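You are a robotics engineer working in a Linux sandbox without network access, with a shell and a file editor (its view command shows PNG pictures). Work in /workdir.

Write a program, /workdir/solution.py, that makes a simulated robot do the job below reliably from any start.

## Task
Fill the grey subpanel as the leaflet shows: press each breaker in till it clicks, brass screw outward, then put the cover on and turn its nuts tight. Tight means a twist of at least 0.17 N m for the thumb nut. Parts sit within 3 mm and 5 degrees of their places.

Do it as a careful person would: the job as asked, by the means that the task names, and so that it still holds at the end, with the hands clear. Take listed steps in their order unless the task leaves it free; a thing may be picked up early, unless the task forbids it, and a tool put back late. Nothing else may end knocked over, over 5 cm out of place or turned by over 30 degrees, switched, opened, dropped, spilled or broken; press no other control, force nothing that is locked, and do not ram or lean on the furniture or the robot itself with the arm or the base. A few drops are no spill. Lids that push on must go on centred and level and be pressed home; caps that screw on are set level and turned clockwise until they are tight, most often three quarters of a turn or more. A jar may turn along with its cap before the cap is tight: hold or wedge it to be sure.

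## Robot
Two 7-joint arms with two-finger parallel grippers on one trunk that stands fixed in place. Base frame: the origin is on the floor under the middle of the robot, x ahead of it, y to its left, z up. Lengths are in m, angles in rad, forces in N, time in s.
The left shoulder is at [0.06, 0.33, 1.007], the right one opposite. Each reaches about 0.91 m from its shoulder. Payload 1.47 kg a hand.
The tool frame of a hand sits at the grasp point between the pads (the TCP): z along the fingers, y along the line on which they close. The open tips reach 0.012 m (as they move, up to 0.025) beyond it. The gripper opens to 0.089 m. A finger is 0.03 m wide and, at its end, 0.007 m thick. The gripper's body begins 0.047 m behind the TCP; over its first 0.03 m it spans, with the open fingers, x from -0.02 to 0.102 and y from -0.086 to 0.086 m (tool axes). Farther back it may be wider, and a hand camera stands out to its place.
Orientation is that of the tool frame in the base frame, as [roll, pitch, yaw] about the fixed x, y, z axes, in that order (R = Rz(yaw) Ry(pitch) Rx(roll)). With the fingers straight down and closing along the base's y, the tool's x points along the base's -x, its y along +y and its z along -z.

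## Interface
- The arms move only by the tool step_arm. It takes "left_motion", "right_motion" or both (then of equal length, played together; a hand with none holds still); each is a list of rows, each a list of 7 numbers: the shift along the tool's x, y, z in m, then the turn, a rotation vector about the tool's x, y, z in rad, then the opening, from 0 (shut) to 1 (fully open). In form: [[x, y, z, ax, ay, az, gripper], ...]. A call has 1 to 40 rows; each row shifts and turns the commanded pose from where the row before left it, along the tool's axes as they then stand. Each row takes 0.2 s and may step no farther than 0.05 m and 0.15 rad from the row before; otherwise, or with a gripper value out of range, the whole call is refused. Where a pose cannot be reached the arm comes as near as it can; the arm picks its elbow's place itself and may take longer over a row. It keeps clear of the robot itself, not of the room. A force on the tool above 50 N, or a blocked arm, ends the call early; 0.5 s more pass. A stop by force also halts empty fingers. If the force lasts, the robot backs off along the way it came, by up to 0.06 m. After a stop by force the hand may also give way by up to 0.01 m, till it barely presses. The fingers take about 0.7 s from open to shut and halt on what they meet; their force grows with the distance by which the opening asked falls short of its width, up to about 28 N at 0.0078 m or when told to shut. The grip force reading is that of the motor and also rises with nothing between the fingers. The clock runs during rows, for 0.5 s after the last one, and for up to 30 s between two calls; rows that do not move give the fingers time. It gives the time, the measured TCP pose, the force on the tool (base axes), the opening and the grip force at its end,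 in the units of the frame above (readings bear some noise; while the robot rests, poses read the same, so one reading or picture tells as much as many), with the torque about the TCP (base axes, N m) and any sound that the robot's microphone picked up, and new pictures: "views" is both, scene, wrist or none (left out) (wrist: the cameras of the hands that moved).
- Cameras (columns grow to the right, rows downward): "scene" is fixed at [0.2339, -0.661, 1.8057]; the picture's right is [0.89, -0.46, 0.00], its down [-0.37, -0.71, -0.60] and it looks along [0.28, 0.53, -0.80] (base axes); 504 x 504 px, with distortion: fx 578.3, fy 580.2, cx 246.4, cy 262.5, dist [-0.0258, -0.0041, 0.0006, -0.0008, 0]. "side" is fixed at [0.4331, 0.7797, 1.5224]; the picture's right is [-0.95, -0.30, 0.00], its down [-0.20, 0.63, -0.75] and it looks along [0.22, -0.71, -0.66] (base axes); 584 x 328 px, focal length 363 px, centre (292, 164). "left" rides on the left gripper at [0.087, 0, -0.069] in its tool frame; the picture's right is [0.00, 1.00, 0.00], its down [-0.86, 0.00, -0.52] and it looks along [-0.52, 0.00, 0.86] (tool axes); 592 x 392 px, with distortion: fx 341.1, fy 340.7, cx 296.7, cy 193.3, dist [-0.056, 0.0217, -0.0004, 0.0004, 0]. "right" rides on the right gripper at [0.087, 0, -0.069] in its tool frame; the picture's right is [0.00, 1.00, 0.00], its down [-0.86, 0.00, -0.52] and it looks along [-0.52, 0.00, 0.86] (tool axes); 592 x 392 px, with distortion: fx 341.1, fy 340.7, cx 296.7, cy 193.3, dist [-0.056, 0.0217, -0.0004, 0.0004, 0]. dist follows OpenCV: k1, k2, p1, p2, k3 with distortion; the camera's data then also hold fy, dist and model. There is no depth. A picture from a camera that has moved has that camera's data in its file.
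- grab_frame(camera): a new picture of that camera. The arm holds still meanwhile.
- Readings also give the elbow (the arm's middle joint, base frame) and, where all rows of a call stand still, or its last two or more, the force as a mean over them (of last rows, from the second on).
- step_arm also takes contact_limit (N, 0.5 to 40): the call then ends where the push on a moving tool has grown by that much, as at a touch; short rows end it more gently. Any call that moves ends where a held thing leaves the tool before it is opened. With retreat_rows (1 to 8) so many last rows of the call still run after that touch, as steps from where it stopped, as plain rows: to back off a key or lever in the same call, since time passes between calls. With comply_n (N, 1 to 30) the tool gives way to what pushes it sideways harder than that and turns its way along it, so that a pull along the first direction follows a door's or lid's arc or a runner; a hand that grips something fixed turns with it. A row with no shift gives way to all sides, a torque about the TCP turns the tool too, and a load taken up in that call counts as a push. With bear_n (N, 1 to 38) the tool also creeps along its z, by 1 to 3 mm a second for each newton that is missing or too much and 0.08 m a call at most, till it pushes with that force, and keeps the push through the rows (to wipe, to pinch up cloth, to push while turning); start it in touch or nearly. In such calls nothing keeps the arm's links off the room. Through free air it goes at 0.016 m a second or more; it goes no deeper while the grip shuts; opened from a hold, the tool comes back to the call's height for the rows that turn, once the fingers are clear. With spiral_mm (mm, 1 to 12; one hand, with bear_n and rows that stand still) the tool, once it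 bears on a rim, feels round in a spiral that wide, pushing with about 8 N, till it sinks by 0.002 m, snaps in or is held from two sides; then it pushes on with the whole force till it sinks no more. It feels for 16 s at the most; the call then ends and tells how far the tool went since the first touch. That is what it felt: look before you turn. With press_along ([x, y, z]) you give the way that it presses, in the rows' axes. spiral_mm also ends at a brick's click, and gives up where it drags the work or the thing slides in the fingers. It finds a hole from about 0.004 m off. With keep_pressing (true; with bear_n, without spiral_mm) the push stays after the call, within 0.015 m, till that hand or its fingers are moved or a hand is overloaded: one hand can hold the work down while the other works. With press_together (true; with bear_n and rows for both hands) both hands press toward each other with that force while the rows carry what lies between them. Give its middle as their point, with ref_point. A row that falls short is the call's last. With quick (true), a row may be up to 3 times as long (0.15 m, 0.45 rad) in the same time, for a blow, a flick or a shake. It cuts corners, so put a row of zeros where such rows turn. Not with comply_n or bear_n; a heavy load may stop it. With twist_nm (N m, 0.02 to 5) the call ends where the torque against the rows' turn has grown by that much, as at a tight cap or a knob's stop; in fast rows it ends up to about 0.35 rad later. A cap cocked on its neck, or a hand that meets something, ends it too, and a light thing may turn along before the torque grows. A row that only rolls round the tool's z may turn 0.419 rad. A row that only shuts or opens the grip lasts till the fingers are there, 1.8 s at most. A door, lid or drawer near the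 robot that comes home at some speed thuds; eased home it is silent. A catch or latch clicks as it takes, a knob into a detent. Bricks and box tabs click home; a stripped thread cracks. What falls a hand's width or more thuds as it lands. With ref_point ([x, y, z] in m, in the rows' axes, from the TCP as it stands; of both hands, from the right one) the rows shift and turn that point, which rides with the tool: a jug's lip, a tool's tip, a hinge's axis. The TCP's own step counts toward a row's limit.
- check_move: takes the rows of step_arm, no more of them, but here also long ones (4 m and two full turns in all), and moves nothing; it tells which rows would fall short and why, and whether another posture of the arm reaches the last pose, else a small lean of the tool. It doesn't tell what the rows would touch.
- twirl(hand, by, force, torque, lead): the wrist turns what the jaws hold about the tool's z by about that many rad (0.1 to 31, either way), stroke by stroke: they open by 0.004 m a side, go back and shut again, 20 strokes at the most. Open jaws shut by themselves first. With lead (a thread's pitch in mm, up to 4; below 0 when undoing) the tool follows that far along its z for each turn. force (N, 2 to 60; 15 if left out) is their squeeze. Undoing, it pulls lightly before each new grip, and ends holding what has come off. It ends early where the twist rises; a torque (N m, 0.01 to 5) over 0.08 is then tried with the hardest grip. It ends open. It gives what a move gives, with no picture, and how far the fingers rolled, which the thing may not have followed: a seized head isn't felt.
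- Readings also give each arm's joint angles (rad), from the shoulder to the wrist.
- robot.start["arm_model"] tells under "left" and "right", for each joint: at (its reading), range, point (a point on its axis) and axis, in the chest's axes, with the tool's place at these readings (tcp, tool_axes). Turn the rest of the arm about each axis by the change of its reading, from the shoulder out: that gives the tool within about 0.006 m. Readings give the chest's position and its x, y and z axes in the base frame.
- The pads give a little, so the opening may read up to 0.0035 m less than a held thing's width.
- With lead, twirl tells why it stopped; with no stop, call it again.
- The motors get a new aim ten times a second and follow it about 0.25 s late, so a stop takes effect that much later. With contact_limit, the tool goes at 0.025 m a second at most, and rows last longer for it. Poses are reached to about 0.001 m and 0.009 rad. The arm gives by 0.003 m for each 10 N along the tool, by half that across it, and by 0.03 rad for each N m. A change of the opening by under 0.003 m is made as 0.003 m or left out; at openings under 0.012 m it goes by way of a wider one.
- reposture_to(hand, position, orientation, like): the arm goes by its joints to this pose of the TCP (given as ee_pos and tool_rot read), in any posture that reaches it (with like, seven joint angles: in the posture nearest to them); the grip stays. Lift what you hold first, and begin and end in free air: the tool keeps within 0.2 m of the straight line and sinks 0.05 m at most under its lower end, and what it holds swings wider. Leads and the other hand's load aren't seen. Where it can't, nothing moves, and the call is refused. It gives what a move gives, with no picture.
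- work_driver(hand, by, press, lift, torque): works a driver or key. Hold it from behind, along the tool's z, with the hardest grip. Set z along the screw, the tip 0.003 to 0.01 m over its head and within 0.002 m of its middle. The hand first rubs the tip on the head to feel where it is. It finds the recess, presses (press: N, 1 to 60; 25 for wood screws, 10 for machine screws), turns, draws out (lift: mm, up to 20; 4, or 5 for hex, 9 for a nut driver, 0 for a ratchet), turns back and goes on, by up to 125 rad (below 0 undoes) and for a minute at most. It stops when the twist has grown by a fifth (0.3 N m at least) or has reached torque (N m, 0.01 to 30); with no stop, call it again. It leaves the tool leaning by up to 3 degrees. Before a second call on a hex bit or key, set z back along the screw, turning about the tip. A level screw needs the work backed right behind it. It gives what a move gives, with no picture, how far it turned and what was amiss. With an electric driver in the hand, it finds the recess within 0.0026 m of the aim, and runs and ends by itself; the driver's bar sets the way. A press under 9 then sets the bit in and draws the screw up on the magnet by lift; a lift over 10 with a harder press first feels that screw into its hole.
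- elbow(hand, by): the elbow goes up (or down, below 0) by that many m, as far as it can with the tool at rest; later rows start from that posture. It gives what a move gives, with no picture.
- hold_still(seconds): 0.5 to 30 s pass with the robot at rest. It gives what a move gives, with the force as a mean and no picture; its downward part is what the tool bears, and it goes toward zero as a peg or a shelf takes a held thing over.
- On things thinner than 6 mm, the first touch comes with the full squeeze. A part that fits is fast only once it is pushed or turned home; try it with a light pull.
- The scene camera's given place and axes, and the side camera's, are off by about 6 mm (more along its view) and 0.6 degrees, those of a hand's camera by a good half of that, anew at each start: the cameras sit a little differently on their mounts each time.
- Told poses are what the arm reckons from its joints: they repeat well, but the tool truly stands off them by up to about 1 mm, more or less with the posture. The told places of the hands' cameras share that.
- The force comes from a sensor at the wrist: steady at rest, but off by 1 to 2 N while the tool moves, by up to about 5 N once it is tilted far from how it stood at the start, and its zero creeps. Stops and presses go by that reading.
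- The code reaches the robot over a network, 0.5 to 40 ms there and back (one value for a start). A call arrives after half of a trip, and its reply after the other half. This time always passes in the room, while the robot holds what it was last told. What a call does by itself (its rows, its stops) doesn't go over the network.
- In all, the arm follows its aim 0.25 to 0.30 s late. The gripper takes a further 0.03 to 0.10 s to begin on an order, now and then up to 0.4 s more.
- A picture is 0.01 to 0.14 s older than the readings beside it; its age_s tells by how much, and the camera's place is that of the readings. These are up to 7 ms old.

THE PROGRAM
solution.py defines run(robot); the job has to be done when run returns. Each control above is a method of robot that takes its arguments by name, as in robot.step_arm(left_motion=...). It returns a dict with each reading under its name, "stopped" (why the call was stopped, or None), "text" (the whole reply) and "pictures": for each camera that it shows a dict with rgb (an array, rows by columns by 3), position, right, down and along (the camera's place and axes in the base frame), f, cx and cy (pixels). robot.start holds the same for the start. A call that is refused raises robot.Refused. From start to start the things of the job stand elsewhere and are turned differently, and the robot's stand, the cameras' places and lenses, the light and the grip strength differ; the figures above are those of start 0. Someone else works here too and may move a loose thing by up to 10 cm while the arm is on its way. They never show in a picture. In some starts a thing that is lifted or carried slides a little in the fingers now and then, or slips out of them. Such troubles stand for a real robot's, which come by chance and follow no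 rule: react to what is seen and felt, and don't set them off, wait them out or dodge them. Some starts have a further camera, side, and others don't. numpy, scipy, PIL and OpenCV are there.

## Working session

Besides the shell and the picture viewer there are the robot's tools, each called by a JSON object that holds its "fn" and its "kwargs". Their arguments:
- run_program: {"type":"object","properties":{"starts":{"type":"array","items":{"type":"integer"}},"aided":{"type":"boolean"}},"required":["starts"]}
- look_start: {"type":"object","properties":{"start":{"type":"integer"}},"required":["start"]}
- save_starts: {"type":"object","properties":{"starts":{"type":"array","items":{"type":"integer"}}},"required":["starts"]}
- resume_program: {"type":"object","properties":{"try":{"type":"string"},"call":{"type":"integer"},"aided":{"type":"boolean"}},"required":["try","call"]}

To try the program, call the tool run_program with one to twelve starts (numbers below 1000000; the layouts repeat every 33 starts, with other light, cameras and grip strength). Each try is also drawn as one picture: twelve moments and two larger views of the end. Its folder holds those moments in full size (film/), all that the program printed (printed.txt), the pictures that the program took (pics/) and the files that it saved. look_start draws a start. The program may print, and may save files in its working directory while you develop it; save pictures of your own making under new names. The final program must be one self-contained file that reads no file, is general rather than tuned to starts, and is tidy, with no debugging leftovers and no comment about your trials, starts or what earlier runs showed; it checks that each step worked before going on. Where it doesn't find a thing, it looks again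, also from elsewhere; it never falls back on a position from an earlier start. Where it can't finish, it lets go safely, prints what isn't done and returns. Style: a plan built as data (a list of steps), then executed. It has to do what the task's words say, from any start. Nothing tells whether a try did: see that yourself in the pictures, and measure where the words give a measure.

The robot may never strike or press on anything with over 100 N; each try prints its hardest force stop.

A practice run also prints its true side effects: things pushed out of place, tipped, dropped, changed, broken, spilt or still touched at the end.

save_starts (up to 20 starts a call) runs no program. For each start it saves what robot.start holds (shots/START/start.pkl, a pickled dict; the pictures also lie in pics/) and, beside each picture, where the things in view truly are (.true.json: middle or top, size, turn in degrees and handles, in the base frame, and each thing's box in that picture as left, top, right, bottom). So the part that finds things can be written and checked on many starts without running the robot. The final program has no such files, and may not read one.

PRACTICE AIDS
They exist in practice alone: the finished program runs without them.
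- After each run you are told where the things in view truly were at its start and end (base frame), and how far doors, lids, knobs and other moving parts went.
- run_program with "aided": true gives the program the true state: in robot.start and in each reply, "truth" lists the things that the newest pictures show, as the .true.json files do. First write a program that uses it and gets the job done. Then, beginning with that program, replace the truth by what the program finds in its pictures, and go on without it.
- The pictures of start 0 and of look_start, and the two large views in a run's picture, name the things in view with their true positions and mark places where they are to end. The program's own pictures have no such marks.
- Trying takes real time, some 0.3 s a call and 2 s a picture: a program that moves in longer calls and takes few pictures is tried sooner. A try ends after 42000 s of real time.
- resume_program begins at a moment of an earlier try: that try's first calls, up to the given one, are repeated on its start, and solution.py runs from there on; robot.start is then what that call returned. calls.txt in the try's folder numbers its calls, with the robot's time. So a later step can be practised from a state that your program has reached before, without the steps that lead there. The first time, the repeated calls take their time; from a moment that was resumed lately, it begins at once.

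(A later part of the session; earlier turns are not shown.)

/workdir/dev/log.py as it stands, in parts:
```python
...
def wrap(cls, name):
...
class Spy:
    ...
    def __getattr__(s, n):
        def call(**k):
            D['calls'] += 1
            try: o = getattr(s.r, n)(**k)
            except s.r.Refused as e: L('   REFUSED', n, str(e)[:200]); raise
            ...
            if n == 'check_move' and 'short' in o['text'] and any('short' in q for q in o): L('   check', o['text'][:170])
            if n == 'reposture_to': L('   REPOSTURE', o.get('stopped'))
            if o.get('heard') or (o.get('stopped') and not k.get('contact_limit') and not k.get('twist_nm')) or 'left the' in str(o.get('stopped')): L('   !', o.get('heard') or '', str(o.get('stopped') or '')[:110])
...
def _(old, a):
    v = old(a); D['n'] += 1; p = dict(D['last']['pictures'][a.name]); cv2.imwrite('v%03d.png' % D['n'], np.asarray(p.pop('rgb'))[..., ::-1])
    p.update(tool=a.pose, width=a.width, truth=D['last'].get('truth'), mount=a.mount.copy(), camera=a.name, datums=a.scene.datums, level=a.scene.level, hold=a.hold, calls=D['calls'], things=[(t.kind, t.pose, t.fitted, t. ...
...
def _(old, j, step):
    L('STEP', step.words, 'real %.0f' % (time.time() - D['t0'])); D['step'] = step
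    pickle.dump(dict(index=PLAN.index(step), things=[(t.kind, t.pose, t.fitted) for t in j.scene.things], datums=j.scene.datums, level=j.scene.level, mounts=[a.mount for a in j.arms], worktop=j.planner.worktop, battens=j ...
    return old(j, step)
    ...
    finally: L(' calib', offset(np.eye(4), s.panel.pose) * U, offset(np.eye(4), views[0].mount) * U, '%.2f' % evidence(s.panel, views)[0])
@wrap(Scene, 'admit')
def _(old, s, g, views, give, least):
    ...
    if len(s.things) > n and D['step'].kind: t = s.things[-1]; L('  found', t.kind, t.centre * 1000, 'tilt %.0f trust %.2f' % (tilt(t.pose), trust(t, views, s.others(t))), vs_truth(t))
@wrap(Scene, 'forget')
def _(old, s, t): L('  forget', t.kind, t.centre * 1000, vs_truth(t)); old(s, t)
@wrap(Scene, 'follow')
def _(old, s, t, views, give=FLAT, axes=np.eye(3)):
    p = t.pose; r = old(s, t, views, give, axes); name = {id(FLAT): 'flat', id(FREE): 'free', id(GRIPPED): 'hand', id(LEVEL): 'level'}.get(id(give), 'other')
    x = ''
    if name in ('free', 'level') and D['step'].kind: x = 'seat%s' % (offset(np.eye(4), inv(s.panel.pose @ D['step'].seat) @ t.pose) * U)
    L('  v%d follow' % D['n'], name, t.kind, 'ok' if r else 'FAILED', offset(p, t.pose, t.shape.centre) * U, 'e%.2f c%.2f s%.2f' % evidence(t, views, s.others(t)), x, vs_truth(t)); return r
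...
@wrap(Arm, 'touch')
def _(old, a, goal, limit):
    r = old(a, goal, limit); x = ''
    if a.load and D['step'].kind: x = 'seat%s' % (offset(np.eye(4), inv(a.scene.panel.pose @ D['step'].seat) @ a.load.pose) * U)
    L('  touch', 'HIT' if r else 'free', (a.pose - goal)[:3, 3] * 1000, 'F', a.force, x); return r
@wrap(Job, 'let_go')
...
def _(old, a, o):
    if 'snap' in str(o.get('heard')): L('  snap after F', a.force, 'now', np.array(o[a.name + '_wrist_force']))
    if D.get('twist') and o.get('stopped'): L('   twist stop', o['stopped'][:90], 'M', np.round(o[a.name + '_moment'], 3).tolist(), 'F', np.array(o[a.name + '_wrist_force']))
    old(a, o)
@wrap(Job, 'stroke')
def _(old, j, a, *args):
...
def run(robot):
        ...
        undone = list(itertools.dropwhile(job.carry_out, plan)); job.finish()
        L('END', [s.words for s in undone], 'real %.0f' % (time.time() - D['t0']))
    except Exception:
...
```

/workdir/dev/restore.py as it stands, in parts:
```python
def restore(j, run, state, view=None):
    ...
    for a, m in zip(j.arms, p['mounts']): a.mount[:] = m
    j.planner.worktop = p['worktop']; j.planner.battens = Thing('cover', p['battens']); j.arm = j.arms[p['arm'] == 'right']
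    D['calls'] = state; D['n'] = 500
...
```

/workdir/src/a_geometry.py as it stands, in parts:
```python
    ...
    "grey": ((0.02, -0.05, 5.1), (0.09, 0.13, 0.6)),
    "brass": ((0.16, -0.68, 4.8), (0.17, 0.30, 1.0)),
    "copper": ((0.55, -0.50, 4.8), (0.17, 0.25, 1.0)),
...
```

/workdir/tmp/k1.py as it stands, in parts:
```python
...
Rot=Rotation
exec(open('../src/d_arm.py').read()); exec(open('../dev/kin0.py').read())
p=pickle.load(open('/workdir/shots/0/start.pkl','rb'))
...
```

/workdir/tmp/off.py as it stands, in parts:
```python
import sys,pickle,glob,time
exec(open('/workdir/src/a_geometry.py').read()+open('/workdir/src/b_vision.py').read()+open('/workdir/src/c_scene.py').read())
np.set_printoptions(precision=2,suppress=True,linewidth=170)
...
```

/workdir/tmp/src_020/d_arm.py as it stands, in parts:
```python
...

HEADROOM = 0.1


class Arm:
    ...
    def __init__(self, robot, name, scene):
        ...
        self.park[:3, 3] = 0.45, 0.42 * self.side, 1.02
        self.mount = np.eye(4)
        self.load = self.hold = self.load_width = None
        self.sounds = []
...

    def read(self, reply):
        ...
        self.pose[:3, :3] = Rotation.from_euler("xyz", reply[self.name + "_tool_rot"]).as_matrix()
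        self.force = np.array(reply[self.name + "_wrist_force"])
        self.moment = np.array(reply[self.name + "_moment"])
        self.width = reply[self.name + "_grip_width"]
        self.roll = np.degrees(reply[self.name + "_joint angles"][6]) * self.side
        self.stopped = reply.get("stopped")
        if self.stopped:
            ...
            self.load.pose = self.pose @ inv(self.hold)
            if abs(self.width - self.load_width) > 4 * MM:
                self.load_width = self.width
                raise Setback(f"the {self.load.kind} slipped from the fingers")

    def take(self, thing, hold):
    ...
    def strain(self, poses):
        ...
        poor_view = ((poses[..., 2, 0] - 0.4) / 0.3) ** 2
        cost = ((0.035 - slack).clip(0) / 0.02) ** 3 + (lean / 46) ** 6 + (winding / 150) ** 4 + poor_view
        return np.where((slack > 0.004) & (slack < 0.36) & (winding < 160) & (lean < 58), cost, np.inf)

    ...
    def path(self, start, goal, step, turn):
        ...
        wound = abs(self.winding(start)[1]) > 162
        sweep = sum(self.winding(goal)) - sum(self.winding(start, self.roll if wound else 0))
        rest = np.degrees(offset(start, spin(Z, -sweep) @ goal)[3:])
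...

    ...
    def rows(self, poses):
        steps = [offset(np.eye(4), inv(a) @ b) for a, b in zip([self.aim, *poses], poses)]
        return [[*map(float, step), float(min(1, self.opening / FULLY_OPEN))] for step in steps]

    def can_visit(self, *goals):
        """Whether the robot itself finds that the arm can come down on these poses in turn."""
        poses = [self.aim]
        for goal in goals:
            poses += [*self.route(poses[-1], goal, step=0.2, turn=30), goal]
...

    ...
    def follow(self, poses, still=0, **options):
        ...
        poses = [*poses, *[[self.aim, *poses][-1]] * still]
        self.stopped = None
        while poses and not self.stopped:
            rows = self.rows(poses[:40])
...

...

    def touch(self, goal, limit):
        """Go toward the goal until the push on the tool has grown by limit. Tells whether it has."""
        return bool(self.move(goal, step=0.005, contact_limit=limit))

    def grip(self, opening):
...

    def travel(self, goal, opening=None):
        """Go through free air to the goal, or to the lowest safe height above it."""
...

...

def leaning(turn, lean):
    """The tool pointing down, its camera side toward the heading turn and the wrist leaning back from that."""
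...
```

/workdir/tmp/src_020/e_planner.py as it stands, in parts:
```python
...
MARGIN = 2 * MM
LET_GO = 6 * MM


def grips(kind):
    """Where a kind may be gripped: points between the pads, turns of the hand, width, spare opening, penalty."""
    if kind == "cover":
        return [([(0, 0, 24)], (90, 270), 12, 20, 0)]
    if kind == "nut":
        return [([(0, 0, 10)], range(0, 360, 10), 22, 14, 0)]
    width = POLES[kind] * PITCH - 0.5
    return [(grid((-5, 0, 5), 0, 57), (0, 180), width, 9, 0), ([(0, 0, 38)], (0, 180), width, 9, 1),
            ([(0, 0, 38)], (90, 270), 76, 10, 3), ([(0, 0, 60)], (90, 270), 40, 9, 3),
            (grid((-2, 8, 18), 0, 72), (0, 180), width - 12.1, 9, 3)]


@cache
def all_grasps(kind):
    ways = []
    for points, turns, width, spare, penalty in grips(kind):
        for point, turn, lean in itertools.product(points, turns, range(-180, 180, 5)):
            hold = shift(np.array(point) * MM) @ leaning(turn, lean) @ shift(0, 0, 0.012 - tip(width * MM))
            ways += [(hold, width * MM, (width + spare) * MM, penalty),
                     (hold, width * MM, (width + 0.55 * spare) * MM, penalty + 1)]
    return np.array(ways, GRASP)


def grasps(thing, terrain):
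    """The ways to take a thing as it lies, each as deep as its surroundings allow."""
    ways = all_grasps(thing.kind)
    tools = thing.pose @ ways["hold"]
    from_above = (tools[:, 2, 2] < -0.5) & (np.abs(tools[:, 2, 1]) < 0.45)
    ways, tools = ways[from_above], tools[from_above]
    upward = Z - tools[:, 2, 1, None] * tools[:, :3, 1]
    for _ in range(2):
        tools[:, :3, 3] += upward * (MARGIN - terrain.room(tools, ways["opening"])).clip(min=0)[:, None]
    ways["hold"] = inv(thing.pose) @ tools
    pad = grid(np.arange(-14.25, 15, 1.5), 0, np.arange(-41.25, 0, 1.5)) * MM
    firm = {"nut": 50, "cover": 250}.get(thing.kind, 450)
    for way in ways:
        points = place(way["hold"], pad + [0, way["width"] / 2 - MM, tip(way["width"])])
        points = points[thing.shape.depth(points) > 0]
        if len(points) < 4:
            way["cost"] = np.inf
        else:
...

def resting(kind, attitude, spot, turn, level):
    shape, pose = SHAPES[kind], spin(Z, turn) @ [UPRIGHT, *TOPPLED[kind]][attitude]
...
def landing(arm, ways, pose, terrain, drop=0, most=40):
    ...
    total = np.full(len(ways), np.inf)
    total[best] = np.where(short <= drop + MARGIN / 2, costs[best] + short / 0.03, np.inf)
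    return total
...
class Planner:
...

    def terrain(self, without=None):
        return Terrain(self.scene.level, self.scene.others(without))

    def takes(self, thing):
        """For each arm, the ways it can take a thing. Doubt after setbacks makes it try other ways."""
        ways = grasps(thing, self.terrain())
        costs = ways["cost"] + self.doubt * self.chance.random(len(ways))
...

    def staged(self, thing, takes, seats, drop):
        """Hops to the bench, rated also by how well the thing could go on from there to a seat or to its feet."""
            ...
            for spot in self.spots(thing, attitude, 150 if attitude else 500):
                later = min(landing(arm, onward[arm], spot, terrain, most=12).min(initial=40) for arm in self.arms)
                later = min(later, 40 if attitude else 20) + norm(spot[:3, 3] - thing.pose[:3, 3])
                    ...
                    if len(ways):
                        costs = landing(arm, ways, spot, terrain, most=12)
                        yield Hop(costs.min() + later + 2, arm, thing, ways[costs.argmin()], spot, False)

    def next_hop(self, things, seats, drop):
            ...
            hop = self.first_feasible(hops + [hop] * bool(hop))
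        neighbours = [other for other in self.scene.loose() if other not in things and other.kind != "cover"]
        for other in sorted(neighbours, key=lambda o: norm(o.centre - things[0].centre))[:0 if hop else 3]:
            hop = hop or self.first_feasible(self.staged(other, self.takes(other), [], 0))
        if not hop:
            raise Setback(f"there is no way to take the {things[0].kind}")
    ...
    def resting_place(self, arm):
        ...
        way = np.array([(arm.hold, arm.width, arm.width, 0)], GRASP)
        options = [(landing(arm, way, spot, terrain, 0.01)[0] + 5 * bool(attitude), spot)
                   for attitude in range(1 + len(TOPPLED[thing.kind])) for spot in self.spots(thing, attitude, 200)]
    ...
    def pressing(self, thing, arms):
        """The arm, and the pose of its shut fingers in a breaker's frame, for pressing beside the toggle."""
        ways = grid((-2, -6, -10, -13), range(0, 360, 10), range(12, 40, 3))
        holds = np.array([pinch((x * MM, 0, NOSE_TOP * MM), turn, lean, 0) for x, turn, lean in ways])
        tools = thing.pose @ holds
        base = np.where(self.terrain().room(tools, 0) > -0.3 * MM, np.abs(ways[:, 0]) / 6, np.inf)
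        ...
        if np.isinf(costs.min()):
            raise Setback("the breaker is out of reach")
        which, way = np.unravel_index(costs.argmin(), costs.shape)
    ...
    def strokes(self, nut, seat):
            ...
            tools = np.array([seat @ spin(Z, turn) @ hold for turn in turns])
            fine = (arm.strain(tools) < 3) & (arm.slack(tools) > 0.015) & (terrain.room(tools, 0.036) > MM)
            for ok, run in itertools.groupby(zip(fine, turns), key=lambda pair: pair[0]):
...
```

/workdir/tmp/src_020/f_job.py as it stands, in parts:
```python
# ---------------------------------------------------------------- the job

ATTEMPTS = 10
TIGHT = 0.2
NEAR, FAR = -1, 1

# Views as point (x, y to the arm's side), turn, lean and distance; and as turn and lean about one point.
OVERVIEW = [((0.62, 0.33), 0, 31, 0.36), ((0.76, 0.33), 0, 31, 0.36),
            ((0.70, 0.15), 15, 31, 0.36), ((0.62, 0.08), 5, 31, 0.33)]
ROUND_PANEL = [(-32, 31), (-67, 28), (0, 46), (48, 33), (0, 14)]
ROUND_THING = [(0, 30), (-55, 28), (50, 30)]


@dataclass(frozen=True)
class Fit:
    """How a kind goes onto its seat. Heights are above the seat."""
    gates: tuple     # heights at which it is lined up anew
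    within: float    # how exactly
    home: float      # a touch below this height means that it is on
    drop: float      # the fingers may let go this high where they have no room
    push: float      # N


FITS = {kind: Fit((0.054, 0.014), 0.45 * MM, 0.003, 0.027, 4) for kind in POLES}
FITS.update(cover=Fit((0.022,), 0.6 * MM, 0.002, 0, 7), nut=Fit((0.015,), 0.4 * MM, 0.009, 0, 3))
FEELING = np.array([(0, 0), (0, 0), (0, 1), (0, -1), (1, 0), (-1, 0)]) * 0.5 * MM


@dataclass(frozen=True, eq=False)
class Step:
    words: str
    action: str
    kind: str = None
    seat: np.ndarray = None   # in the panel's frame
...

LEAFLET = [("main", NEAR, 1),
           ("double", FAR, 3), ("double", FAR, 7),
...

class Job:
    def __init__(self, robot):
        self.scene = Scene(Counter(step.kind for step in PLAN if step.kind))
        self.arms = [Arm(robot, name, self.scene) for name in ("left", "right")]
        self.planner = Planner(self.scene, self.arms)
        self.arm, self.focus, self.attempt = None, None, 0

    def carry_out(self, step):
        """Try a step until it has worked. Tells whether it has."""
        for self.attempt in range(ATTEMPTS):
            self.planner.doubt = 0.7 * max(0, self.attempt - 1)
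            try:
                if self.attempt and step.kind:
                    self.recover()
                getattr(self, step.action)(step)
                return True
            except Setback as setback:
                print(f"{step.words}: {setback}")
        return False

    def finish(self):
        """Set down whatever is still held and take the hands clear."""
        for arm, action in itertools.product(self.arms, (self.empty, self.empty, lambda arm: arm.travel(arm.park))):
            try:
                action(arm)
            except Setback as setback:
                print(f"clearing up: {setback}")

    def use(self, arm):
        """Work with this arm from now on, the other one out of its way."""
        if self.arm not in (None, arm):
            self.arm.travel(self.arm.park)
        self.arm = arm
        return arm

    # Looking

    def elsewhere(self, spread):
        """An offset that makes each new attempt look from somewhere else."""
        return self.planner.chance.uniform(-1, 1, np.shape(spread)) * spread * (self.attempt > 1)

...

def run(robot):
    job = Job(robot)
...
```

```bash
cd /workdir && python - <<'E'
def sub(f,a,b,n=1):
    s=open(f).read(); assert s.count(a)>=1,(f,a); open(f,'w').write(s.replace(a,b,n))
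sub('src/a_geometry.py','"brass": ((0.16, -0.68, 4.8), (0.17, 0.30, 1.0))','"brass": ((0.20, -0.75, 4.5), (0.17, 0.30, 1.3))')
d='src/d_arm.py'
sub(d,"HEADROOM = 0.1\n","HEADROOM = 0.1\nEASY_POSTURE = np.array([19, -17, -29, 124, -9, 72, -5])\n")
sub(d,'''        self.mount = np.eye(4)
        self.load''','''        self.partner, self.parked = None, False
        self.mount, self.middle = np.eye(4), np.eye(4)
        self.load''')
sub(d,'''        self.force = np.array(reply''','''        self.pose = self.pose @ self.middle
        self.force = np.array(reply''')
sub(d,'''        self.roll = np.degrees(reply[self.name + "_joint angles"][6]) * self.side
''','''        self.joints = np.degrees(reply[self.name + "_joint angles"])
''')
sub(d,'''            if abs(self.width - self.load_width) > 4 * MM:
                self.load_width = self.width
                raise Setback(f"the {self.load.kind} slipped from the fingers")
''','''            if self.load_width and (abs(self.width - self.load_width) > 4 * MM or "left the tool" in str(self.stopped)):
                self.load_width = None
                raise Setback(f"the {self.load.kind} slipped from the fingers")

    def twist(self, point):
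        """The torque against turning clockwise about the vertical through a point."""
        return (self.moment + np.cross(self.pose[:3, 3] - point, self.force))[2]

    def centre_on_pads(self, views):
        """From now on, reckon poses from the middle between the pads as the camera sees it."""
        trim = shift(0, np.median([off_centre(view) for view in views]), 0)
        self.middle, self.pose, self.aim = self.middle @ trim, self.pose @ trim, self.aim @ trim
''')
sub(d,'''        cost = ((0.035 - slack).clip(0) / 0.02) ** 3 + (lean / 46) ** 6 + (winding / 150) ** 4 + poor_view
''','''        across = ((0.02 - self.side * (poses[..., 1, 3] - 0.247 * poses[..., 1, 2])).clip(0) / 0.08) ** 2
        cost = ((0.035 - slack).clip(0) / 0.02) ** 3 + (lean / 46) ** 6 + (winding / 150) ** 4 + poor_view + across
''')
sub(d,"self.winding(start, self.roll if wound else 0)","self.winding(start, self.joints[6] * self.side * wound)")
sub(d,'''        steps = [offset(np.eye(4), inv(a) @ b) for a, b in zip([self.aim, *poses], poses)]
''','''        told = [pose @ inv(self.middle) for pose in (self.aim, *poses)]
        steps = [offset(np.eye(4), inv(a) @ b) for a, b in itertools.pairwise(told)]
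''')
sub(d,'''        poses = [self.aim]
        for goal in goals:''','''        self.get_ready()
        poses = [self.aim]
        for goal in goals:''')
sub(d,'''        self.stopped = None
        while poses''','''        self.stopped, self.parked = None, False
        while poses''')
sub(d,'''    def touch(self, goal, limit):
        """Go toward the goal until the push on the tool has grown by limit. Tells whether it has."""
        return bool(self.move(goal, step=0.005, contact_limit=limit))
''','''    def touch(self, goal, limit, step=0.005):
        """Go toward the goal until the push on the tool has grown by limit. Tells whether it has."""
        return bool(self.move(goal, step, contact_limit=limit))
''')
s=open(d).read(); i=s.index('    def travel('); j=s.index('def leaning(')
s=s[:i]+'''    def fly(self, goal):
        if self.follow(self.route(self.aim, goal), still=1):
            raise Setback(f"the {self.name} arm was stopped: {self.stopped}")
        return close(self.pose, self.aim, 0.008, 4)

    def travel(self, goal, opening=None, exactly=True):
        """Go through free air to the goal, or to the lowest safe height above it."""
        self.get_ready()
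        if opening is not None and opening != self.opening:
            self.rise()
            self.opening = opening
        if self.fly(goal):
            return
        goal, self.aim = self.aim, self.pose
        if exactly and not (self.reposture(up(goal, 0.06)) and self.fly(goal)):
            self.aim = self.pose
            raise Setback(f"the {self.name} arm fell short")

    def reposture(self, goal):
        """Go by the joints to a pose, in an easy posture. Tells whether the arm got there."""
        turn = Rotation.from_matrix(goal[:3, :3]).as_euler("xyz").tolist()
        like = np.r_[EASY_POSTURE[:6], self.winding(goal)[1] * self.side]
        try:
            self.read(self.robot.reposture_to(hand=self.name, position=goal[:3, 3].tolist(), orientation=turn,
                                              like=np.radians(like).tolist()))
        except self.robot.Refused:
            return False
        self.aim = self.pose
        return close(self.pose, goal, 0.02, 6)

    def wound_up(self):
        return (np.abs(self.joints - EASY_POSTURE)[[0, 2, 4]] > (100, 70, 120)).any()

    def stand_by(self):
        """Wait out of the other arm's way, and unwind there if need be."""
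        if not self.parked:
            arrived = self.fly(self.park)
            self.aim = self.aim if arrived else self.pose
            if not self.load and (self.wound_up() or not arrived):
                self.reposture(self.park)
        self.parked = True

    def get_ready(self):
        self.partner.stand_by()
        if self.wound_up() and not self.load:
            self.stand_by()

    # Sight

    def look(self):
        """Stand still for a row, so that the picture and the readings belong together."""
        reply = self.robot.step_arm(**{self.name + "_motion": self.rows([self.aim])}, views="wrist")
        self.read(reply)
        return View(reply["pictures"][self.name], self.mount, self.pose, self.width, self.name)

    def look_at(self, point, turn, lean, distance):
        """Look at a point, from a heading that is counted outward from the line from the shoulder."""
        bearing = np.degrees(np.arctan2(*(point - self.shoulder)[1::-1]))
        pose = leaning(bearing + turn * self.side, lean)
        pose = shift(point - place(pose, CAMERA + distance * GAZE)) @ pose
        self.travel(self.within_reach(pose, 0.02), FULLY_OPEN, exactly=False)
        return self.look()


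'''+s[j:]
open(d,'w').write(s)

e='src/e_planner.py'
s=open(e).read(); i=s.index('def grips('); j=s.index('def resting(')
s=s[:i]+'''def grips(kind):
    """Where a kind may be gripped: points between the pads, closing axes, width, spare opening and penalty."""
    across, lengthwise, upended = [UPRIGHT], [spin(Z, 90)], [spin(X, 90)]
    if kind == "cover":
        return [([(0, 0, 24)], lengthwise, 12, 20, 0)]
    if kind == "nut":
        return [([(0, 0, 10)], [spin(Z, turn) for turn in range(0, 180, 10)], 22, 14, 0)]
    width = POLES[kind] * PITCH - 0.5
    return [(grid((-5, 0, 5), 0, 57), across, width, 9, 0), (grid((-20, 0, 20), 0, 38), across, width, 9, 1),
            ([(0, 0, 38)], lengthwise, 76, 10, 3), ([(0, 0, 60)], lengthwise, 40, 9, 3),
            ([(-11, 0, 32.1)], upended, NOSE_TOP, 10, 3), (grid((-2, 8, 18), 0, 72), across, width - 12.1, 9, 3)]


@cache
def all_grasps(kind):
    ways = []
    for points, axes, width, spare, penalty in grips(kind):
        for point, axis, turn, lean in itertools.product(points, axes, (0, 180), range(-180, 180, 5)):
            hold = shift(np.array(point) * MM) @ axis @ leaning(turn, lean) @ shift(0, 0, 0.012 - tip(width * MM))
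            ways += [(hold, width * MM, (width + spare) * MM, penalty),
                     (hold, width * MM, (width + 0.55 * spare) * MM, penalty + 1)]
    return np.array(ways, GRASP)


def looseness(thing, way):
    """How poorly a grasp holds, by how much of the pads bears and how far that is from the thing's middle."""
    firm, costs = {"nut": 50, "cover": 250}.get(thing.kind, 450), []
    for side in (-1, 1):
        points = place(way["hold"], PAD + [0, side * (way["width"] / 2 - MM), tip(way["width"])])
        points = points[thing.shape.depth(points) > 0]
        if len(points) < 4:
            return np.inf
        lever = (thing.pose[:3, :3] @ (points.mean(0) - thing.shape.centre))[:2]
        costs.append(np.sqrt(max(1, firm / (2.25 * len(points)))) * (1.5 + norm(lever) / 0.02) - 1.5)
    return max(costs)


def grasps(thing, scene):
    """The ways to take a thing as it lies, each as deep as its surroundings allow.

    Where the closing axis slopes, the hand comes in at that slope, so the clearance is found in a tipped frame.
    """
    ways = all_grasps(thing.kind)
    tools = thing.pose @ ways["hold"]
    from_above = (tools[:, 2, 2] < -0.5) & (np.abs(tools[:, 2, 1]) < 0.6)
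    ways, tools = ways[from_above], tools[from_above]
    slopes = np.round(upward(tools) * 12) / 12
    for slope in np.unique(slopes, axis=0):
        which = (slopes == slope).all(1)
        axis = np.cross(slope, Z)
        tipping = nudge(UPRIGHT, np.r_[0, 0, 0, axis * np.arctan(norm(axis)) / max(norm(axis), 1e-9)], thing.centre)
        terrain = scene.terrain(tipping=tipping)
        for _ in range(3):
            short = MARGIN - terrain.room(tipping @ tools[which], ways["opening"][which])
            tools[which, :3, 3] += upward(tools[which]) * short.clip(min=0)[:, None] / norm(slope)
        ways["cost"][which] += np.where(short < MARGIN / 2, (norm(axis) / 0.35) ** 2, np.inf)
    ways["hold"] = inv(thing.pose) @ tools
    ways = ways[scene.terrain(thing).room(tools, ways["width"]) > 0]
    return priced(ways, ways["cost"] + [looseness(thing, way) for way in ways])


@cache
def free_grasps(kind, attitude):
    """The grasps of a kind that lies alone in one of its attitudes (0 is upright)."""
    scene = Scene(Counter())
    scene.things = [Thing(kind, resting(kind, attitude, (0.7, 0), 0, scene.level))]
    return grasps(scene.things[0], scene)


'''+s[j:]
open(e,'w').write(s)
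sub(e,"LET_GO = 6 * MM\n","LET_GO = 6 * MM\nBENCH_DROP = 0.012\nPAD = grid(np.arange(-14.25, 15, 1.5), 0, np.arange(-41.25, 0, 1.5)) * MM\n")
sub(e,"costs[best] + short / 0.03, np.inf)","costs[best] + short / max(drop, MARGIN), np.inf)")
sub(e,'''    def terrain(self, without=None):
        return Terrain(self.scene.level, self.scene.others(without))

''','')
sub(e,"grasps(thing, self.terrain())","grasps(thing, self.scene)")
s=open(e).read().replace("self.terrain(","self.scene.terrain("); open(e,'w').write(s)
sub(e,'''    def staged(self, thing, takes, seats, drop):''','''    def staged(self, thing, takes, seats, drop, away_from=None):''')
sub(e,'''                later = min(landing(arm, onward[arm]''','''                if away_from and norm(spot[:3, 3] - away_from.pose[:3, 3]) < 0.13:
                    continue
                later = min(landing(arm, onward[arm]''')
sub(e,'''landing(arm, ways, spot, terrain, most=12)
                        yield Hop(costs.min() + later + 2,''','''landing(arm, ways, spot, terrain, BENCH_DROP, most=12)
                        yield Hop(costs.min() + later + 3,''')
sub(e,'''        neighbours = [other for other in self.scene.loose() if other not in things and other.kind != "cover"]
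        for other in sorted(neighbours, key=lambda o: norm(o.centre - things[0].centre))[:0 if hop else 3]:
            hop = hop or self.first_feasible(self.staged(other, self.takes(other), [], 0))
''','''        for other in sorted(self.scene.loose(), key=lambda other: norm(other.centre - things[0].centre)):
            if not hop and other not in things and other.kind != "cover" and norm(other.centre - things[0].centre) < 0.12:
                hop = self.first_feasible(self.staged(other, self.takes(other), [], 0, away_from=things[0]))
''')
sub(e,"landing(arm, way, spot, terrain, 0.01)[0]","landing(arm, way, spot, terrain, BENCH_DROP)[0]")
sub(e,'''        """The arm, and the pose of its shut fingers in a breaker's frame, for pressing beside the toggle."""
        ways = grid((-2, -6, -10, -13), range(0, 360, 10), range(12, 40, 3))
        holds = np.array([pinch((x * MM, 0, NOSE_TOP * MM), turn, lean, 0) for x, turn, lean in ways])
''','''        """The arm, and the pose of its shut fingers in a thing's frame, for pressing on it (beside a toggle)."""
        places, top = ((0,), NUT_TOP) if thing.kind == "nut" else ((-2, -6, -10, -13), NOSE_TOP)
        ways = grid(places, range(0, 360, 10), range(12, 40, 3))
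        holds = np.array([pinch((x * MM, 0, top * MM), turn, lean, 0) for x, turn, lean in ways])
''')
sub(e,'raise Setback("the breaker is out of reach")','raise Setback(f"the {thing.kind} is out of reach")')

f='src/f_job.py'
s=open(f).read()
a=s.index('LEAFLET = ['); b=s.index('class Job:')
head='''# ---------------------------------------------------------------- the job

ATTEMPTS = 12
SNUG, TIGHT, TIGHT_ENOUGH = 0.12, 0.23, 0.19   # N m
HARDEST_PRESS = 45   # N
NEAR, FAR = -1, 1

# Views as point (x, y to the arm's side), turn, lean and distance; and as turn and lean about one point.
OVERVIEW = [((0.62, 0.33), 0, 31, 0.36), ((0.76, 0.33), 0, 31, 0.36),
            ((0.70, 0.15), 15, 31, 0.36), ((0.62, 0.08), 5, 31, 0.33)]
ROUND_PANEL = [(-32, 31), (-67, 28), (0, 46), (48, 33), (0, 14)]
ROUND_THING = [(-65, 8), (0, 48), (60, 8)]


@dataclass(frozen=True)
class Fit:
    """How a kind goes onto its seat. Heights are above the seat."""
    gates: tuple     # heights at which it is lined up anew
    within: float    # how exactly
    home: float      # a touch below this height means that it is on
    drop: float      # the fingers may let go this high where they have no room
    push: float      # N
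    pace: float      # the length of a row on the way down
    groping: tuple   # how far it is moved aside, along x and y, after a snag


FITS = {kind: Fit((0.054, 0.014), 0.45 * MM, 0.003, 0.027, 4, 0.005, (1.3 * MM, 0.7 * MM)) for kind in POLES}
FITS.update(cover=Fit((0.022,), 0.6 * MM, 0.002, 0, 7, 0.004, (0.9 * MM, 0.9 * MM)),
            nut=Fit((0.016,), 0.4 * MM, 0.014, 0, 2, 0.001, (1.1 * MM, 1.1 * MM)))
GROPING = np.array([(0, 0), (0, 0), (1, 0), (-1, 0), (0, 1), (0, -1), (1, 1), (-1, -1), (1, -1), (-1, 1), (2, 0), (-2, 0)])


'''+s[s.index('@dataclass(frozen=True, eq=False)\nclass Step'):b]
job='''class Job:
    def __init__(self, robot):
        self.scene = Scene(Counter(step.kind for step in PLAN if step.kind))
        self.arms = left, right = [Arm(robot, name, self.scene) for name in ("left", "right")]
        left.partner, right.partner = right, left
        self.planner = Planner(self.scene, self.arms)
        self.views, self.focus, self.attempt = [], None, 0

    def carry_out(self, step):
        """Try a step until it has worked. Tells whether it has."""
        for self.attempt in range(ATTEMPTS):
            self.planner.doubt = 0.7 * max(0, self.attempt - 1)
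            try:
                if self.attempt and step.kind:
                    self.recover()
                getattr(self, step.action)(step)
                return True
            except Setback as setback:
                print(f"{step.words}: {setback}")
        return False

    def finish(self):
        """Set down whatever is still held and take the hands clear."""
        for action, arm in itertools.product((self.empty, self.empty, Arm.stand_by), self.arms):
            try:
                action(arm)
            except Setback as setback:
                print(f"clearing up: {setback}")

    def handy(self, point):
        """The arms, the one that is handier for a point first."""
        return sorted(self.arms, key=lambda arm: norm(arm.shoulder - point) + 0.05 * arm.parked)

    # Looking

    def elsewhere(self, spread):
        """An offset that makes each new attempt look from somewhere else."""
        return self.planner.chance.uniform(-1, 1, np.shape(spread)) * spread * (self.attempt > 1)

    def overview(self, arm):
        return [arm.look_at(np.array([x, y * arm.side, self.scene.level]) + self.elsewhere([0.04, 0.06, 0]),
                            turn + self.elsewhere(30), lean, distance) for (x, y), turn, lean, distance in OVERVIEW]

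    def look_round(self, arm, point, angles, distance):
        return [arm.look_at(point, turn + self.elsewhere(15), lean, distance) for turn, lean in angles]

    def find_panel(self, step):
        self.views = []
        for arm in self.arms:
            arm.mount[:] = np.eye(4)
            views = self.overview(arm)
            if arm is self.arms[0]:
                self.scene.find_panel(views)
            self.views += views
            views = views + self.look_round(arm, self.scene.panel.pose[:3, 3], ROUND_PANEL, 0.25)
            self.scene.calibrate(views[2:])
            arm.centre_on_pads(views)

    def find_parts(self, step):
        if self.attempt:
            self.views = [view for arm in self.arms for view in self.overview(arm)]
        self.scene.discover(self.views, BENCH, thorough=self.attempt > 2)
        if self.scene.missing():
            raise Setback(f"not yet seen: {dict(self.scene.missing())}")
        self.planner.note_worktop()

    def examine(self, point, distance, radius):
        views = self.look_round(self.handy(point)[0], point, ROUND_THING, distance)
        self.scene.review(views)
        self.scene.discover(views, BENCH[norm(BENCH - point[:2], axis=1) < radius], thorough=True)

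    def recover(self):
        """Empty the hands and see how things now lie: where the setback was, and if need be everywhere."""
        for arm in self.arms:
            self.empty(arm)
        known = list(self.scene.things)
        if self.focus is not None:
            self.examine(self.focus, 0.26, 0.15)
        if self.scene.missing() or self.attempt % 3 == 0:
            views = [view for arm in sorted(self.arms, key=lambda arm: arm.parked) for view in self.overview(arm)]
            self.scene.review(views)
            self.scene.discover(views, BENCH, thorough=True)
        for thing in self.scene.loose():
            if thing not in known and thing in self.scene.things and thing.kind != "cover":
                self.scene.forget(thing)
                self.examine(thing.centre, 0.19, 0.025)

    # Carrying

    def seat(self, step):
        return self.scene.panel.pose @ step.seat

    def seated(self, step, distance, degrees):
        """The loose thing of a step's kind that sits on its seat, if any."""
        for thing in self.scene.loose(step.kind):
            miss = offset(thing.pose, self.seat(step), thing.shape.centre)
            if thing.shape.round:
                miss[2:] = max(0, -miss[2] - (STUD_TOP - RIM - COVER_THICK) * MM), np.radians(tilt(thing.pose)), 0, 0
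            if norm(miss[:3]) < distance and norm(miss[3:]) < np.radians(degrees):
                return thing
        return None

    def pick(self, hop):
        arm, thing, hold = hop.arm, hop.thing, hop.grasp["hold"].copy()
        self.focus = thing.centre
        planned = {other: other.pose for other in self.scene.loose() if norm(other.centre - thing.centre) < 0.1}
        goal = thing.pose @ hold
        height = (arm.aloft(goal) - goal)[2, 3]
        arm.travel(drawn_back(goal, height), hop.grasp["opening"])
        if height > 0.07 and arm.touch(drawn_back(goal, 0.06), 6):
            raise Setback("the hand met something")
        view = arm.look()
        if evidence(thing, [view], self.scene.others(thing))[2] > 0.1 and not self.scene.follow(thing, [view]):
            self.scene.forget(thing)
        self.scene.review([view])
        if any(other not in self.scene.things or norm(place(pose, other.shape.centre) - other.centre) > 0.005
               or (not other.shape.round and not close(pose, other.pose, 0.01, 5)) for other, pose in planned.items()):
            raise Setback("things do not lie as they did")
        if thing.shape.round:
            thing.pose = shift(thing.centre - place(planned[thing], thing.shape.centre)) @ planned[thing]
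        goal = thing.pose @ hold
        arm.settle(drawn_back(goal, (arm.pose - goal)[2, 3]), 0.8 * MM)
        if arm.touch(goal, 4):
            if (arm.pose - goal)[2, 3] > 0.003:
                raise Setback("the fingers met something")
            arm.move(drawn_back(arm.pose, 1.5 * MM))
        else:
            arm.settle(goal, 0.6 * MM)
        arm.grip(0)
        if not -0.004 < arm.width - hop.grasp["width"] < 0.002:
            self.scene.forget(thing)
            raise Setback(f"the fingers did not close on the {thing.kind}")
        error = offset(UPRIGHT, inv(goal) @ arm.pose) * [1, 0, 1, 0, 1, 0]
        arm.take(thing, hold @ nudge(UPRIGHT, error, np.zeros(3)))
        if arm.move(up(arm.aim, 0.03), step=0.008):
            raise Setback(f"the {thing.kind} did not come up")

    def inspect(self, arm):
        """Take a picture and see in it how the load now sits between the fingers."""
        view = arm.look()
        self.scene.follow_held(arm.load, view)
        arm.hold = inv(arm.load.pose) @ arm.pose
        return view

    def let_go(self, arm):
        thing = arm.release()
        arm.grip(arm.width + LET_GO)
        arm.move(drawn_back(arm.aim, (arm.aloft(arm.aim) - arm.aim)[2, 3]))
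        return thing

    def set_down(self, arm, goal):
        self.focus = place(goal, arm.load.shape.centre)
        arm.travel(goal @ arm.hold)
        self.scene.review([self.inspect(arm)])
        arm.settle(arm.aloft(goal @ arm.hold), MM)
        if arm.touch(up(goal @ arm.hold, -0.006), 3 + 4 * (arm.load.kind == "cover")):
            if (arm.load.pose - goal)[2, 3] > 0.03:
                raise Setback(f"something is in the way of the {arm.load.kind}")
        thing = self.let_go(arm)
        thing.pose = goal
        view = arm.look()
        if not self.scene.follow(thing, [view]) or evidence(thing, [view], self.scene.others(thing))[0] < SURE - 0.05:
            self.scene.forget(thing)
            raise Setback(f"the {thing.kind} did not stay where it was put")

    def empty(self, arm):
        """Set down what a hand holds, or note where it was lost; or free what the fingers have only shut on."""
        if arm.load:
            arm.load_width = None
            arm.grip(0)
            arm.load_width = arm.width
        if arm.load and arm.width > 0.003:
            self.set_down(arm, self.planner.resting_place(arm))
        elif arm.load:
            thing = arm.release()
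            self.focus = np.r_[thing.centre[:2], self.scene.level + 0.03]
            self.scene.forget(thing)
        elif arm.opening == 0 and arm.width > 0.003:
            arm.grip(arm.width + LET_GO)

    def fetch(self, step):
        """Get a thing for a step into a hand that can take it to its seat. Gives the arm and that seat."""
        for _ in range(8):
            strays = [thing for thing in self.scene.loose() if self.scene.on_panel(thing)]
            things = strays[:1] or self.scene.loose(step.kind)
            if not things:
                raise Setback(f"no {step.kind} is to be seen")
            turns = range(0, 360, 15) if things[0].shape.round else [0]
            seats = [self.seat(step) @ spin(Z, turn) for turn in turns if things[0].kind == step.kind]
            hop = self.planner.next_hop(things, seats, FITS[step.kind].drop)
            seat = inv(self.scene.panel.pose) @ hop.goal
            self.pick(hop)
            if hop.final:
                return hop.arm, seat
            self.set_down(hop.arm, hop.goal)
        raise Setback(f"the {step.kind} will not come to hand")

    def caught(self, arm):
        """Whether the load resists a small push to either side, as a nut does once it is over its stud."""
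        start, pushes = arm.aim, []
        for side in (-1, 1):
            arm.follow([start @ shift(0, side * 0.003, 0)], still=2)
            pushes.append(arm.force @ start[:3, 1])
        arm.follow([start], still=1)
        return pushes[0] - pushes[1] > 3

    def lower(self, arm, seat):
        """Bring the load down onto a seat of the panel, lining it up at each gate and after each snag."""
        thing, fit, snags = arm.load, FITS[arm.load.kind], 0
        self.focus = place(self.scene.panel.pose @ seat, thing.shape.centre)
        arm.travel(self.scene.panel.pose @ seat @ arm.hold)
        for _ in range(2 * len(GROPING)):
            self.scene.sight_panel(self.inspect(arm))
            goal = self.scene.panel.pose @ shift(*GROPING[snags] * fit.groping, 0) @ seat
            if thing.shape.round:
                goal = goal @ spin(Z, np.degrees(offset(goal, thing.pose)[5]))
            goal = goal @ arm.hold
            height = (arm.pose - goal)[2, 3]
            floor = MARGIN - self.scene.terrain(thing).room(goal[None], arm.width + LET_GO)[0]
            if floor > max(fit.drop + 0.006, fit.home):
                raise Setback(f"the fingers have no room to put the {thing.kind} down")
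            arm.settle(up(goal, height), fit.within, place(inv(arm.hold), thing.shape.corners))
            lowest = floor if floor > fit.home else -0.006
            if height < lowest + 0.003:
                return
            gate = max((gate for gate in fit.gates if floor + 0.004 < gate < height - 0.004), default=lowest)
            touched = arm.touch(up(goal, gate), fit.push, fit.pace)
            if thing.shape.round:
                if touched and self.caught(arm):
                    return
            elif (arm.pose - goal)[2, 3] < max(fit.home, floor + (0.002 if touched else -0.004)):
                return
            if touched or gate < 0:
                snags += 1
                if snags == len(GROPING):
                    break
                arm.move(up(arm.pose, max(0.005, fit.home - (arm.pose - goal)[2, 3])))
        raise Setback(f"the {thing.kind} does not go down onto its seat")

    def bring(self, step, distance, degrees):
        """See to it that a thing sits on a step's seat, and give that thing."""
        if not self.seated(step, distance, degrees):
            arm, seat = self.fetch(step)
            self.lower(arm, seat)
            thing = self.let_go(arm)
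            thing.pose = up(self.seat(step), 0.0065 * thing.shape.round)
            view = arm.look()
            self.scene.sight_panel(view)
            there = self.scene.follow(thing, [view], FLAT if thing.shape.round else FREE)
            if not there or not self.seated(step, distance, degrees):
                self.scene.forget(thing)
                raise Setback(f"the {thing.kind} does not sit on its seat")
        return self.seated(step, distance, degrees)

    def feel_for(self, step, thing):
        """Touch a seated thing's top with shut fingers. Gives the arm, and by how much the top is too high."""
        thing.pose = self.seat(step)
        arm, hold = self.planner.pressing(thing, self.handy(thing.centre))
        arm.travel(self.seat(step) @ hold, 0)
        self.scene.sight_panel(arm.look())
        goal = self.seat(step) @ hold
        arm.move(up(goal, 0.014))
        arm.settle(up(goal, 0.014), 0.7 * MM)
        arm.touch(up(goal, -0.008), 3)
        return arm, (arm.pose - goal)[2, 3]

    # The steps

    def fit_breaker(self, step):
        thing = self.bring(step, 0.003, 3.5)
        arm, proud = self.feel_for(step, thing)
        if abs(proud) > 0.004:
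            self.scene.forget(thing)
            raise Setback("the fingers did not find the breaker where it should be")
        if not self.press(arm):
            self.scene.forget(thing)
            raise Setback("the breaker did not click")
        thing.pose, thing.fitted = up(self.seat(step), -1.1 * MM), True

    def press(self, arm):
        """Push down by steps, giving way to the side. Tells whether there was a snap."""
        start, rest, arm.sounds = arm.aim, arm.force, []
        outward = (start[:3, 3] - arm.shoulder) * [1, 1, 0]
        for deeper in [0.005] * 7 + [0.003]:
            push = arm.force - rest
            if "snap" in " ".join(arm.sounds) or push[2] > HARDEST_PRESS - 5:
                break
            if arm.follow([shift(push * [0.0002, 0.0002, 0] - deeper * (Z + 0.2 * outward / norm(outward))) @ arm.aim]):
                break
        arm.move(up(start, 0.01), step=0.01)
        return "snap" in " ".join(arm.sounds)

    def fit_cover(self, step):
        cover = self.bring(step, 0.002, 1)
        cover.pose, cover.fitted = self.seat(step), True

    def fit_nut(self, step):
        middle = place(self.scene.panel.pose, RIM * MM * Z)
        self.scene.sight_cover(self.handy(middle)[0].look_at(middle, 0, GAZE_LEAN, 0.26))
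        nut = self.bring(step, 0.003, 15)
        self.screw_down(step, nut)
        if abs(self.feel_for(step, nut)[1]) > 0.003:
            self.scene.forget(nut)
            raise Setback("the nut is not down on the cover")
        nut.pose, nut.fitted = self.seat(step), True

    def screw_down(self, step, nut):
        """Turn a nut clockwise, stroke by stroke: briskly until it is snug, then by feel until it is tight."""
        arm, hold, sweep = self.planner.strokes(nut, self.seat(step))
        arm.travel(self.seat(step) @ spin(Z, sweep[len(sweep) // 2]) @ hold, NUT_OPENING)
        self.scene.sight_panel(arm.look())
        seat = up(self.seat(step), MM)

        def arc(first, last, degrees, sink=0):
            parts = np.linspace(0, 1, int(abs(last - first) / degrees) + 2)
            return [up(seat, -sink * part) @ spin(Z, first + part * (last - first)) @ hold for part in parts]

        start = seat @ spin(Z, sweep[0]) @ hold
        arm.travel(start)
        if arm.touch(start, 5):
            raise Setback("the fingers met something")
        snug = False
        for _ in range(int(10 * 360 / (sweep[0] - sweep[-1]))):
            arm.settle(start, 0.8 * MM)
            rest = arm.twist(seat[:3, 3])
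            arm.grip(0)
            if abs(arm.width - 0.021) > 0.003:
                self.scene.forget(nut)
                raise Setback("the nut is not between the fingers")
            twists = [0]
            for pose in arc(sweep[0], sweep[-1], 4)[1:16] if snug else ():
                if max(twists) < TIGHT and not arm.follow([pose], still=1):
                    twists.append(arm.twist(seat[:3, 3]) - rest)
            snug = max(twists) > SNUG if snug else arm.follow(arc(sweep[0], sweep[-1], 8.4, 0.0015)[1:], twist_nm=SNUG)
            arm.grip(NUT_OPENING)
            if max(twists) > TIGHT_ENOUGH:
                return
            reached = min(sweep, key=lambda turn: norm(offset(arm.pose, seat @ spin(Z, turn) @ hold)[3:]))
            arm.follow(arc(reached, sweep[0], 22), still=1, quick=True)
        self.scene.forget(nut)
        raise Setback("the nut does not come tight")


'''
open(f,'w').write(head+job+s[s.index('def run(robot)'):])
sub(e,"BENCH_DROP = 0.012\n","BENCH_DROP = 0.012\nNUT_OPENING = 0.035\n")
sub(e,"terrain.room(tools, 0.036)","terrain.room(tools, NUT_OPENING)")

l='dev/log.py'
s=open(l).read()
s=s.replace(", arm=j.arm and j.arm.name)",", middles=[a.middle for a in j.arms])")
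i=s.index("@wrap(Scene, 'admit')"); j=s.index("@wrap(Scene, 'forget')")
s=s[:i]+'''@wrap(Scene, 'credible')
def _(old, s, t, views, least):
    r = old(s, t, views, least)
    if r and D['step'].kind: L('  v%d found' % D['n'], t.kind, t.centre * 1000, 'tilt %.0f trust %.2f/%.1f' % (tilt(t.pose), trust(t, views, s.things), least), vs_truth(t), 'real %.0f' % (time.time() - D['t0']))
    return r
@wrap(Arm, 'centre_on_pads')
def _(old, a, v): old(a, v); L(' middle %.2f' % (a.middle[1, 3] * 1000))
@wrap(Scene, 'sight_cover')
def _(old, s, v):
    old(s, v); c = [t for t in s.things if t.kind == 'cover'][0]; L('  cover at', offset(np.eye(4), inv(s.panel.pose) @ c.pose) * U, 'e%.2f' % evidence(c, [v], s.others(c))[0])
@wrap(Scene, 'follow_held')
def _(old, s, t, v):
    p = t.pose; old(s, t, v); d = offset(p, t.pose, t.shape.centre) * U
    L('  v%d' % D['n'], 'SLID' if norm(d) > 2.5 else 'held', t.kind, d, 'e%.2f c%.2f s%.2f' % evidence(t, [v], s.others(t)), 'tilt %.1f' % tilt(t.pose), vs_truth(t))
@wrap(Job, 'caught')
def _(old, j, a):
    D['F'] = []; r = old(j, a); L('  caught', r, D.pop('F')); return r
@wrap(Job, 'feel_for')
def _(old, j, *a): r = old(j, *a); L('  felt', r[0].name, '%.1f' % (r[1] * 1000)); return r
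@wrap(Arm, 'twist')
def _(old, a, p): r = old(a, p); L('   twist %.3f' % r, 'F', a.force, 'g', D['last'][a.name + '_grasp_force'], 'turn %.0f' % a.winding(a.pose)[1]); return r
'''+s[j:]
s=s.replace('''def _(old, s, t, views, give=FLAT, axes=np.eye(3)):
    p = t.pose; r = old(s, t, views, give, axes); name = {id(FLAT): 'flat', id(FREE): 'free', id(GRIPPED): 'hand', id(LEVEL): 'level'}.get(id(give), 'other')''','''def _(old, s, t, views, give=FLAT):
    p = t.pose; r = old(s, t, views, give); name = {id(FLAT): 'flat', id(FREE): 'free', id(LEVEL): 'level'}.get(id(give), 'other')''')
s=s.replace("if name in ('free', 'level') and D['step'].kind:","if D['step'].kind and norm(t.pose[:3, 3] - (s.panel.pose @ D['step'].seat)[:3, 3]) < .015:")
s=s.replace("def _(old, a, goal, limit):\n    r = old(a, goal, limit)","def _(old, a, goal, *k):\n    r = old(a, goal, *k)")
s=s.replace("'F', a.force, x); return r","'F', a.force, x, 'q', a.joints.round().astype(int)); return r")
s=s.replace('''    if D.get('twist') and o.get('stopped'): L('   twist stop', o['stopped'][:90], 'M', np.round(o[a.name + '_moment'], 3).tolist(), 'F', np.array(o[a.name + '_wrist_force']))
    old(a, o)
''','''    if 'torque grew' in str(o.get('stopped')): L('   twist stop', o['stopped'][:20])
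    old(a, o)
    if 'F' in D: D['F'].append(round(float(a.force @ a.pose[:3, 1]), 1))
''')
i=s.index("@wrap(Job, 'stroke')"); j=s.index("def run(robot)")
s=s[:i]+s[j:]
s=s.replace("if n == 'reposture_to': L('   REPOSTURE', o.get('stopped'))","if n == 'reposture_to': L('   REPOSTURE', o.get('stopped'), k['hand'], np.degrees(prev[k['hand'] + '_joint angles']).round(), '>', np.degrees(o[k['hand'] + '_joint angles']).round())\n            if 'clock' in o and n != 'check_move': D['prev'] = o")
s=s.replace("            D['calls'] += 1\n","            D['calls'] += 1; prev = D.get('prev', s.start)\n")
s=s.replace("    v = old(a); D['n'] += 1;","    before = a.pose; v = old(a); D['n'] += 1; D.setdefault('drift', []).append(norm((a.pose - before)[:3, 3]) * 1000);")
s=s.replace("L('END', [s.words for s in undone],","L('END', [s.words for s in undone][:1], len(undone), 'drift', np.percentile(D['drift'], [50, 90, 100]),")
open(l,'w').write(s)
r='dev/restore.py'
s=open(r).read().replace("; j.arm = j.arms[p['arm'] == 'right']","").replace("    j.planner.worktop","    for a, m in zip(j.arms, p.get('middles', [np.eye(4)] * 2)): a.middle = m; a.pose = a.aim = a.pose @ m\n    j.planner.worktop")
open(r,'w').write(s)
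E
cat > tmp/lg.sh <<'E'
#!/bin/bash
# brief log
grep -vE "follow (flat|free|level) [a-z]+ ok|  v[0-9]+ (panel|held)|touch free|touch HIT|let go|   twist|  felt|snap|cover at" "$1" | cut -c1-${2:-190}
E
./build.sh dev/log.py && python -m pyflakes solution.py 2>/dev/null | head; cat tmp/p1.py tmp/p3.py
```

```text
import sys,pickle,time
sys.path.insert(0,'/workdir'); from solution import *
np.set_printoptions(precision=2,suppress=True,linewidth=170)
class R:
    start=pickle.load(open('/workdir/shots/0/start.pkl','rb')); Refused=RuntimeError
    def check_move(s,**k): return {}
for s in map(int,sys.argv[1:]):
    J=Job(R()); S=J.scene; S.things=[Thing(*t) for t in pickle.load(open(f'/workdir/tmp/things{s}.pkl','rb'))]; S.panel=S.things[0]; S.panel.fitted=True; J.planner.note_worktop(); out=[]
    for st in PLAN[2:]:
        for i in range(5):
            t0=time.time(); turns=range(0,360,15) if st.kind=='nut' else [0]
            h=J.planner.next_hop(S.loose(st.kind),[J.seat(st)@spin(Z,a) for a in turns],FITS[st.kind].drop); T=h.thing.pose@h.grasp['hold']; G=h.goal@h.grasp['hold']
            out.append('%s %s %s c%.1f w%.0f/%.0f lean%.0f wind%.0f>%.0f slack%.0f>%.0f %.0fs'%(h.thing.kind,h.arm.name[0],'F' if h.final else 'stage%s'%h.goal[:2,3],h.cost,h.grasp['width']*1e3,h.grasp['opening']*1e3,180-tilt(T),h.arm.winding(T)[1],h.arm.winding(G)[1],h.arm.slack(T)*1e3,h.arm.slack(G)*1e3,time.time()-t0))
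            h.thing.pose=h.goal
            if h.final: h.thing.fitted=True; break
        if st.kind in POLES:
            a,hold=J.planner.pressing(h.thing,[h.arm]+[a for a in J.arms if a is not h.arm]); G=h.goal@hold; out[-1]+=' press %s x%.0f lean%.0f wind%.0f'%(a.name[0],place(hold,[-.015,0,.025])[0]*1e3,180-tilt(G),a.winding(G)[1])
        if st.kind=='nut':
            a,hold,sw=J.planner.strokes(h.thing,J.seat(st)); out[-1]+=' strokes %s lean%.0f %.0f..%.0f'%(a.name[0],180-tilt(hold),sw[0],sw[-1])
    print(s,len(out),'hops'); print('\n'.join(out if len(sys.argv)==2 else [o for o in out if 'stage' in o]))
import sys,pickle,time
sys.path.insert(0,'/workdir'); from solution import *
np.set_printoptions(precision=2,suppress=True,linewidth=170)
class R:
    start=pickle.load(open('/workdir/shots/0/start.pkl','rb')); Refused=RuntimeError
    def check_move(s,**k): return {}
J=Job(R()); S=J.scene
p=pickle.load(open('/workdir/runs/020_start201/v045.pkl','rb'))
S.things=[Thing(*t) for t in p['things']]; S.panel=S.things[0]; S.level=p['level']; J.planner.note_worktop()
t=[t for t in S.loose() if tilt(t.pose)>30][0]; print(t.kind,t.pose)
w=grasps(t,J.planner.terrain()); print(len(w))
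```

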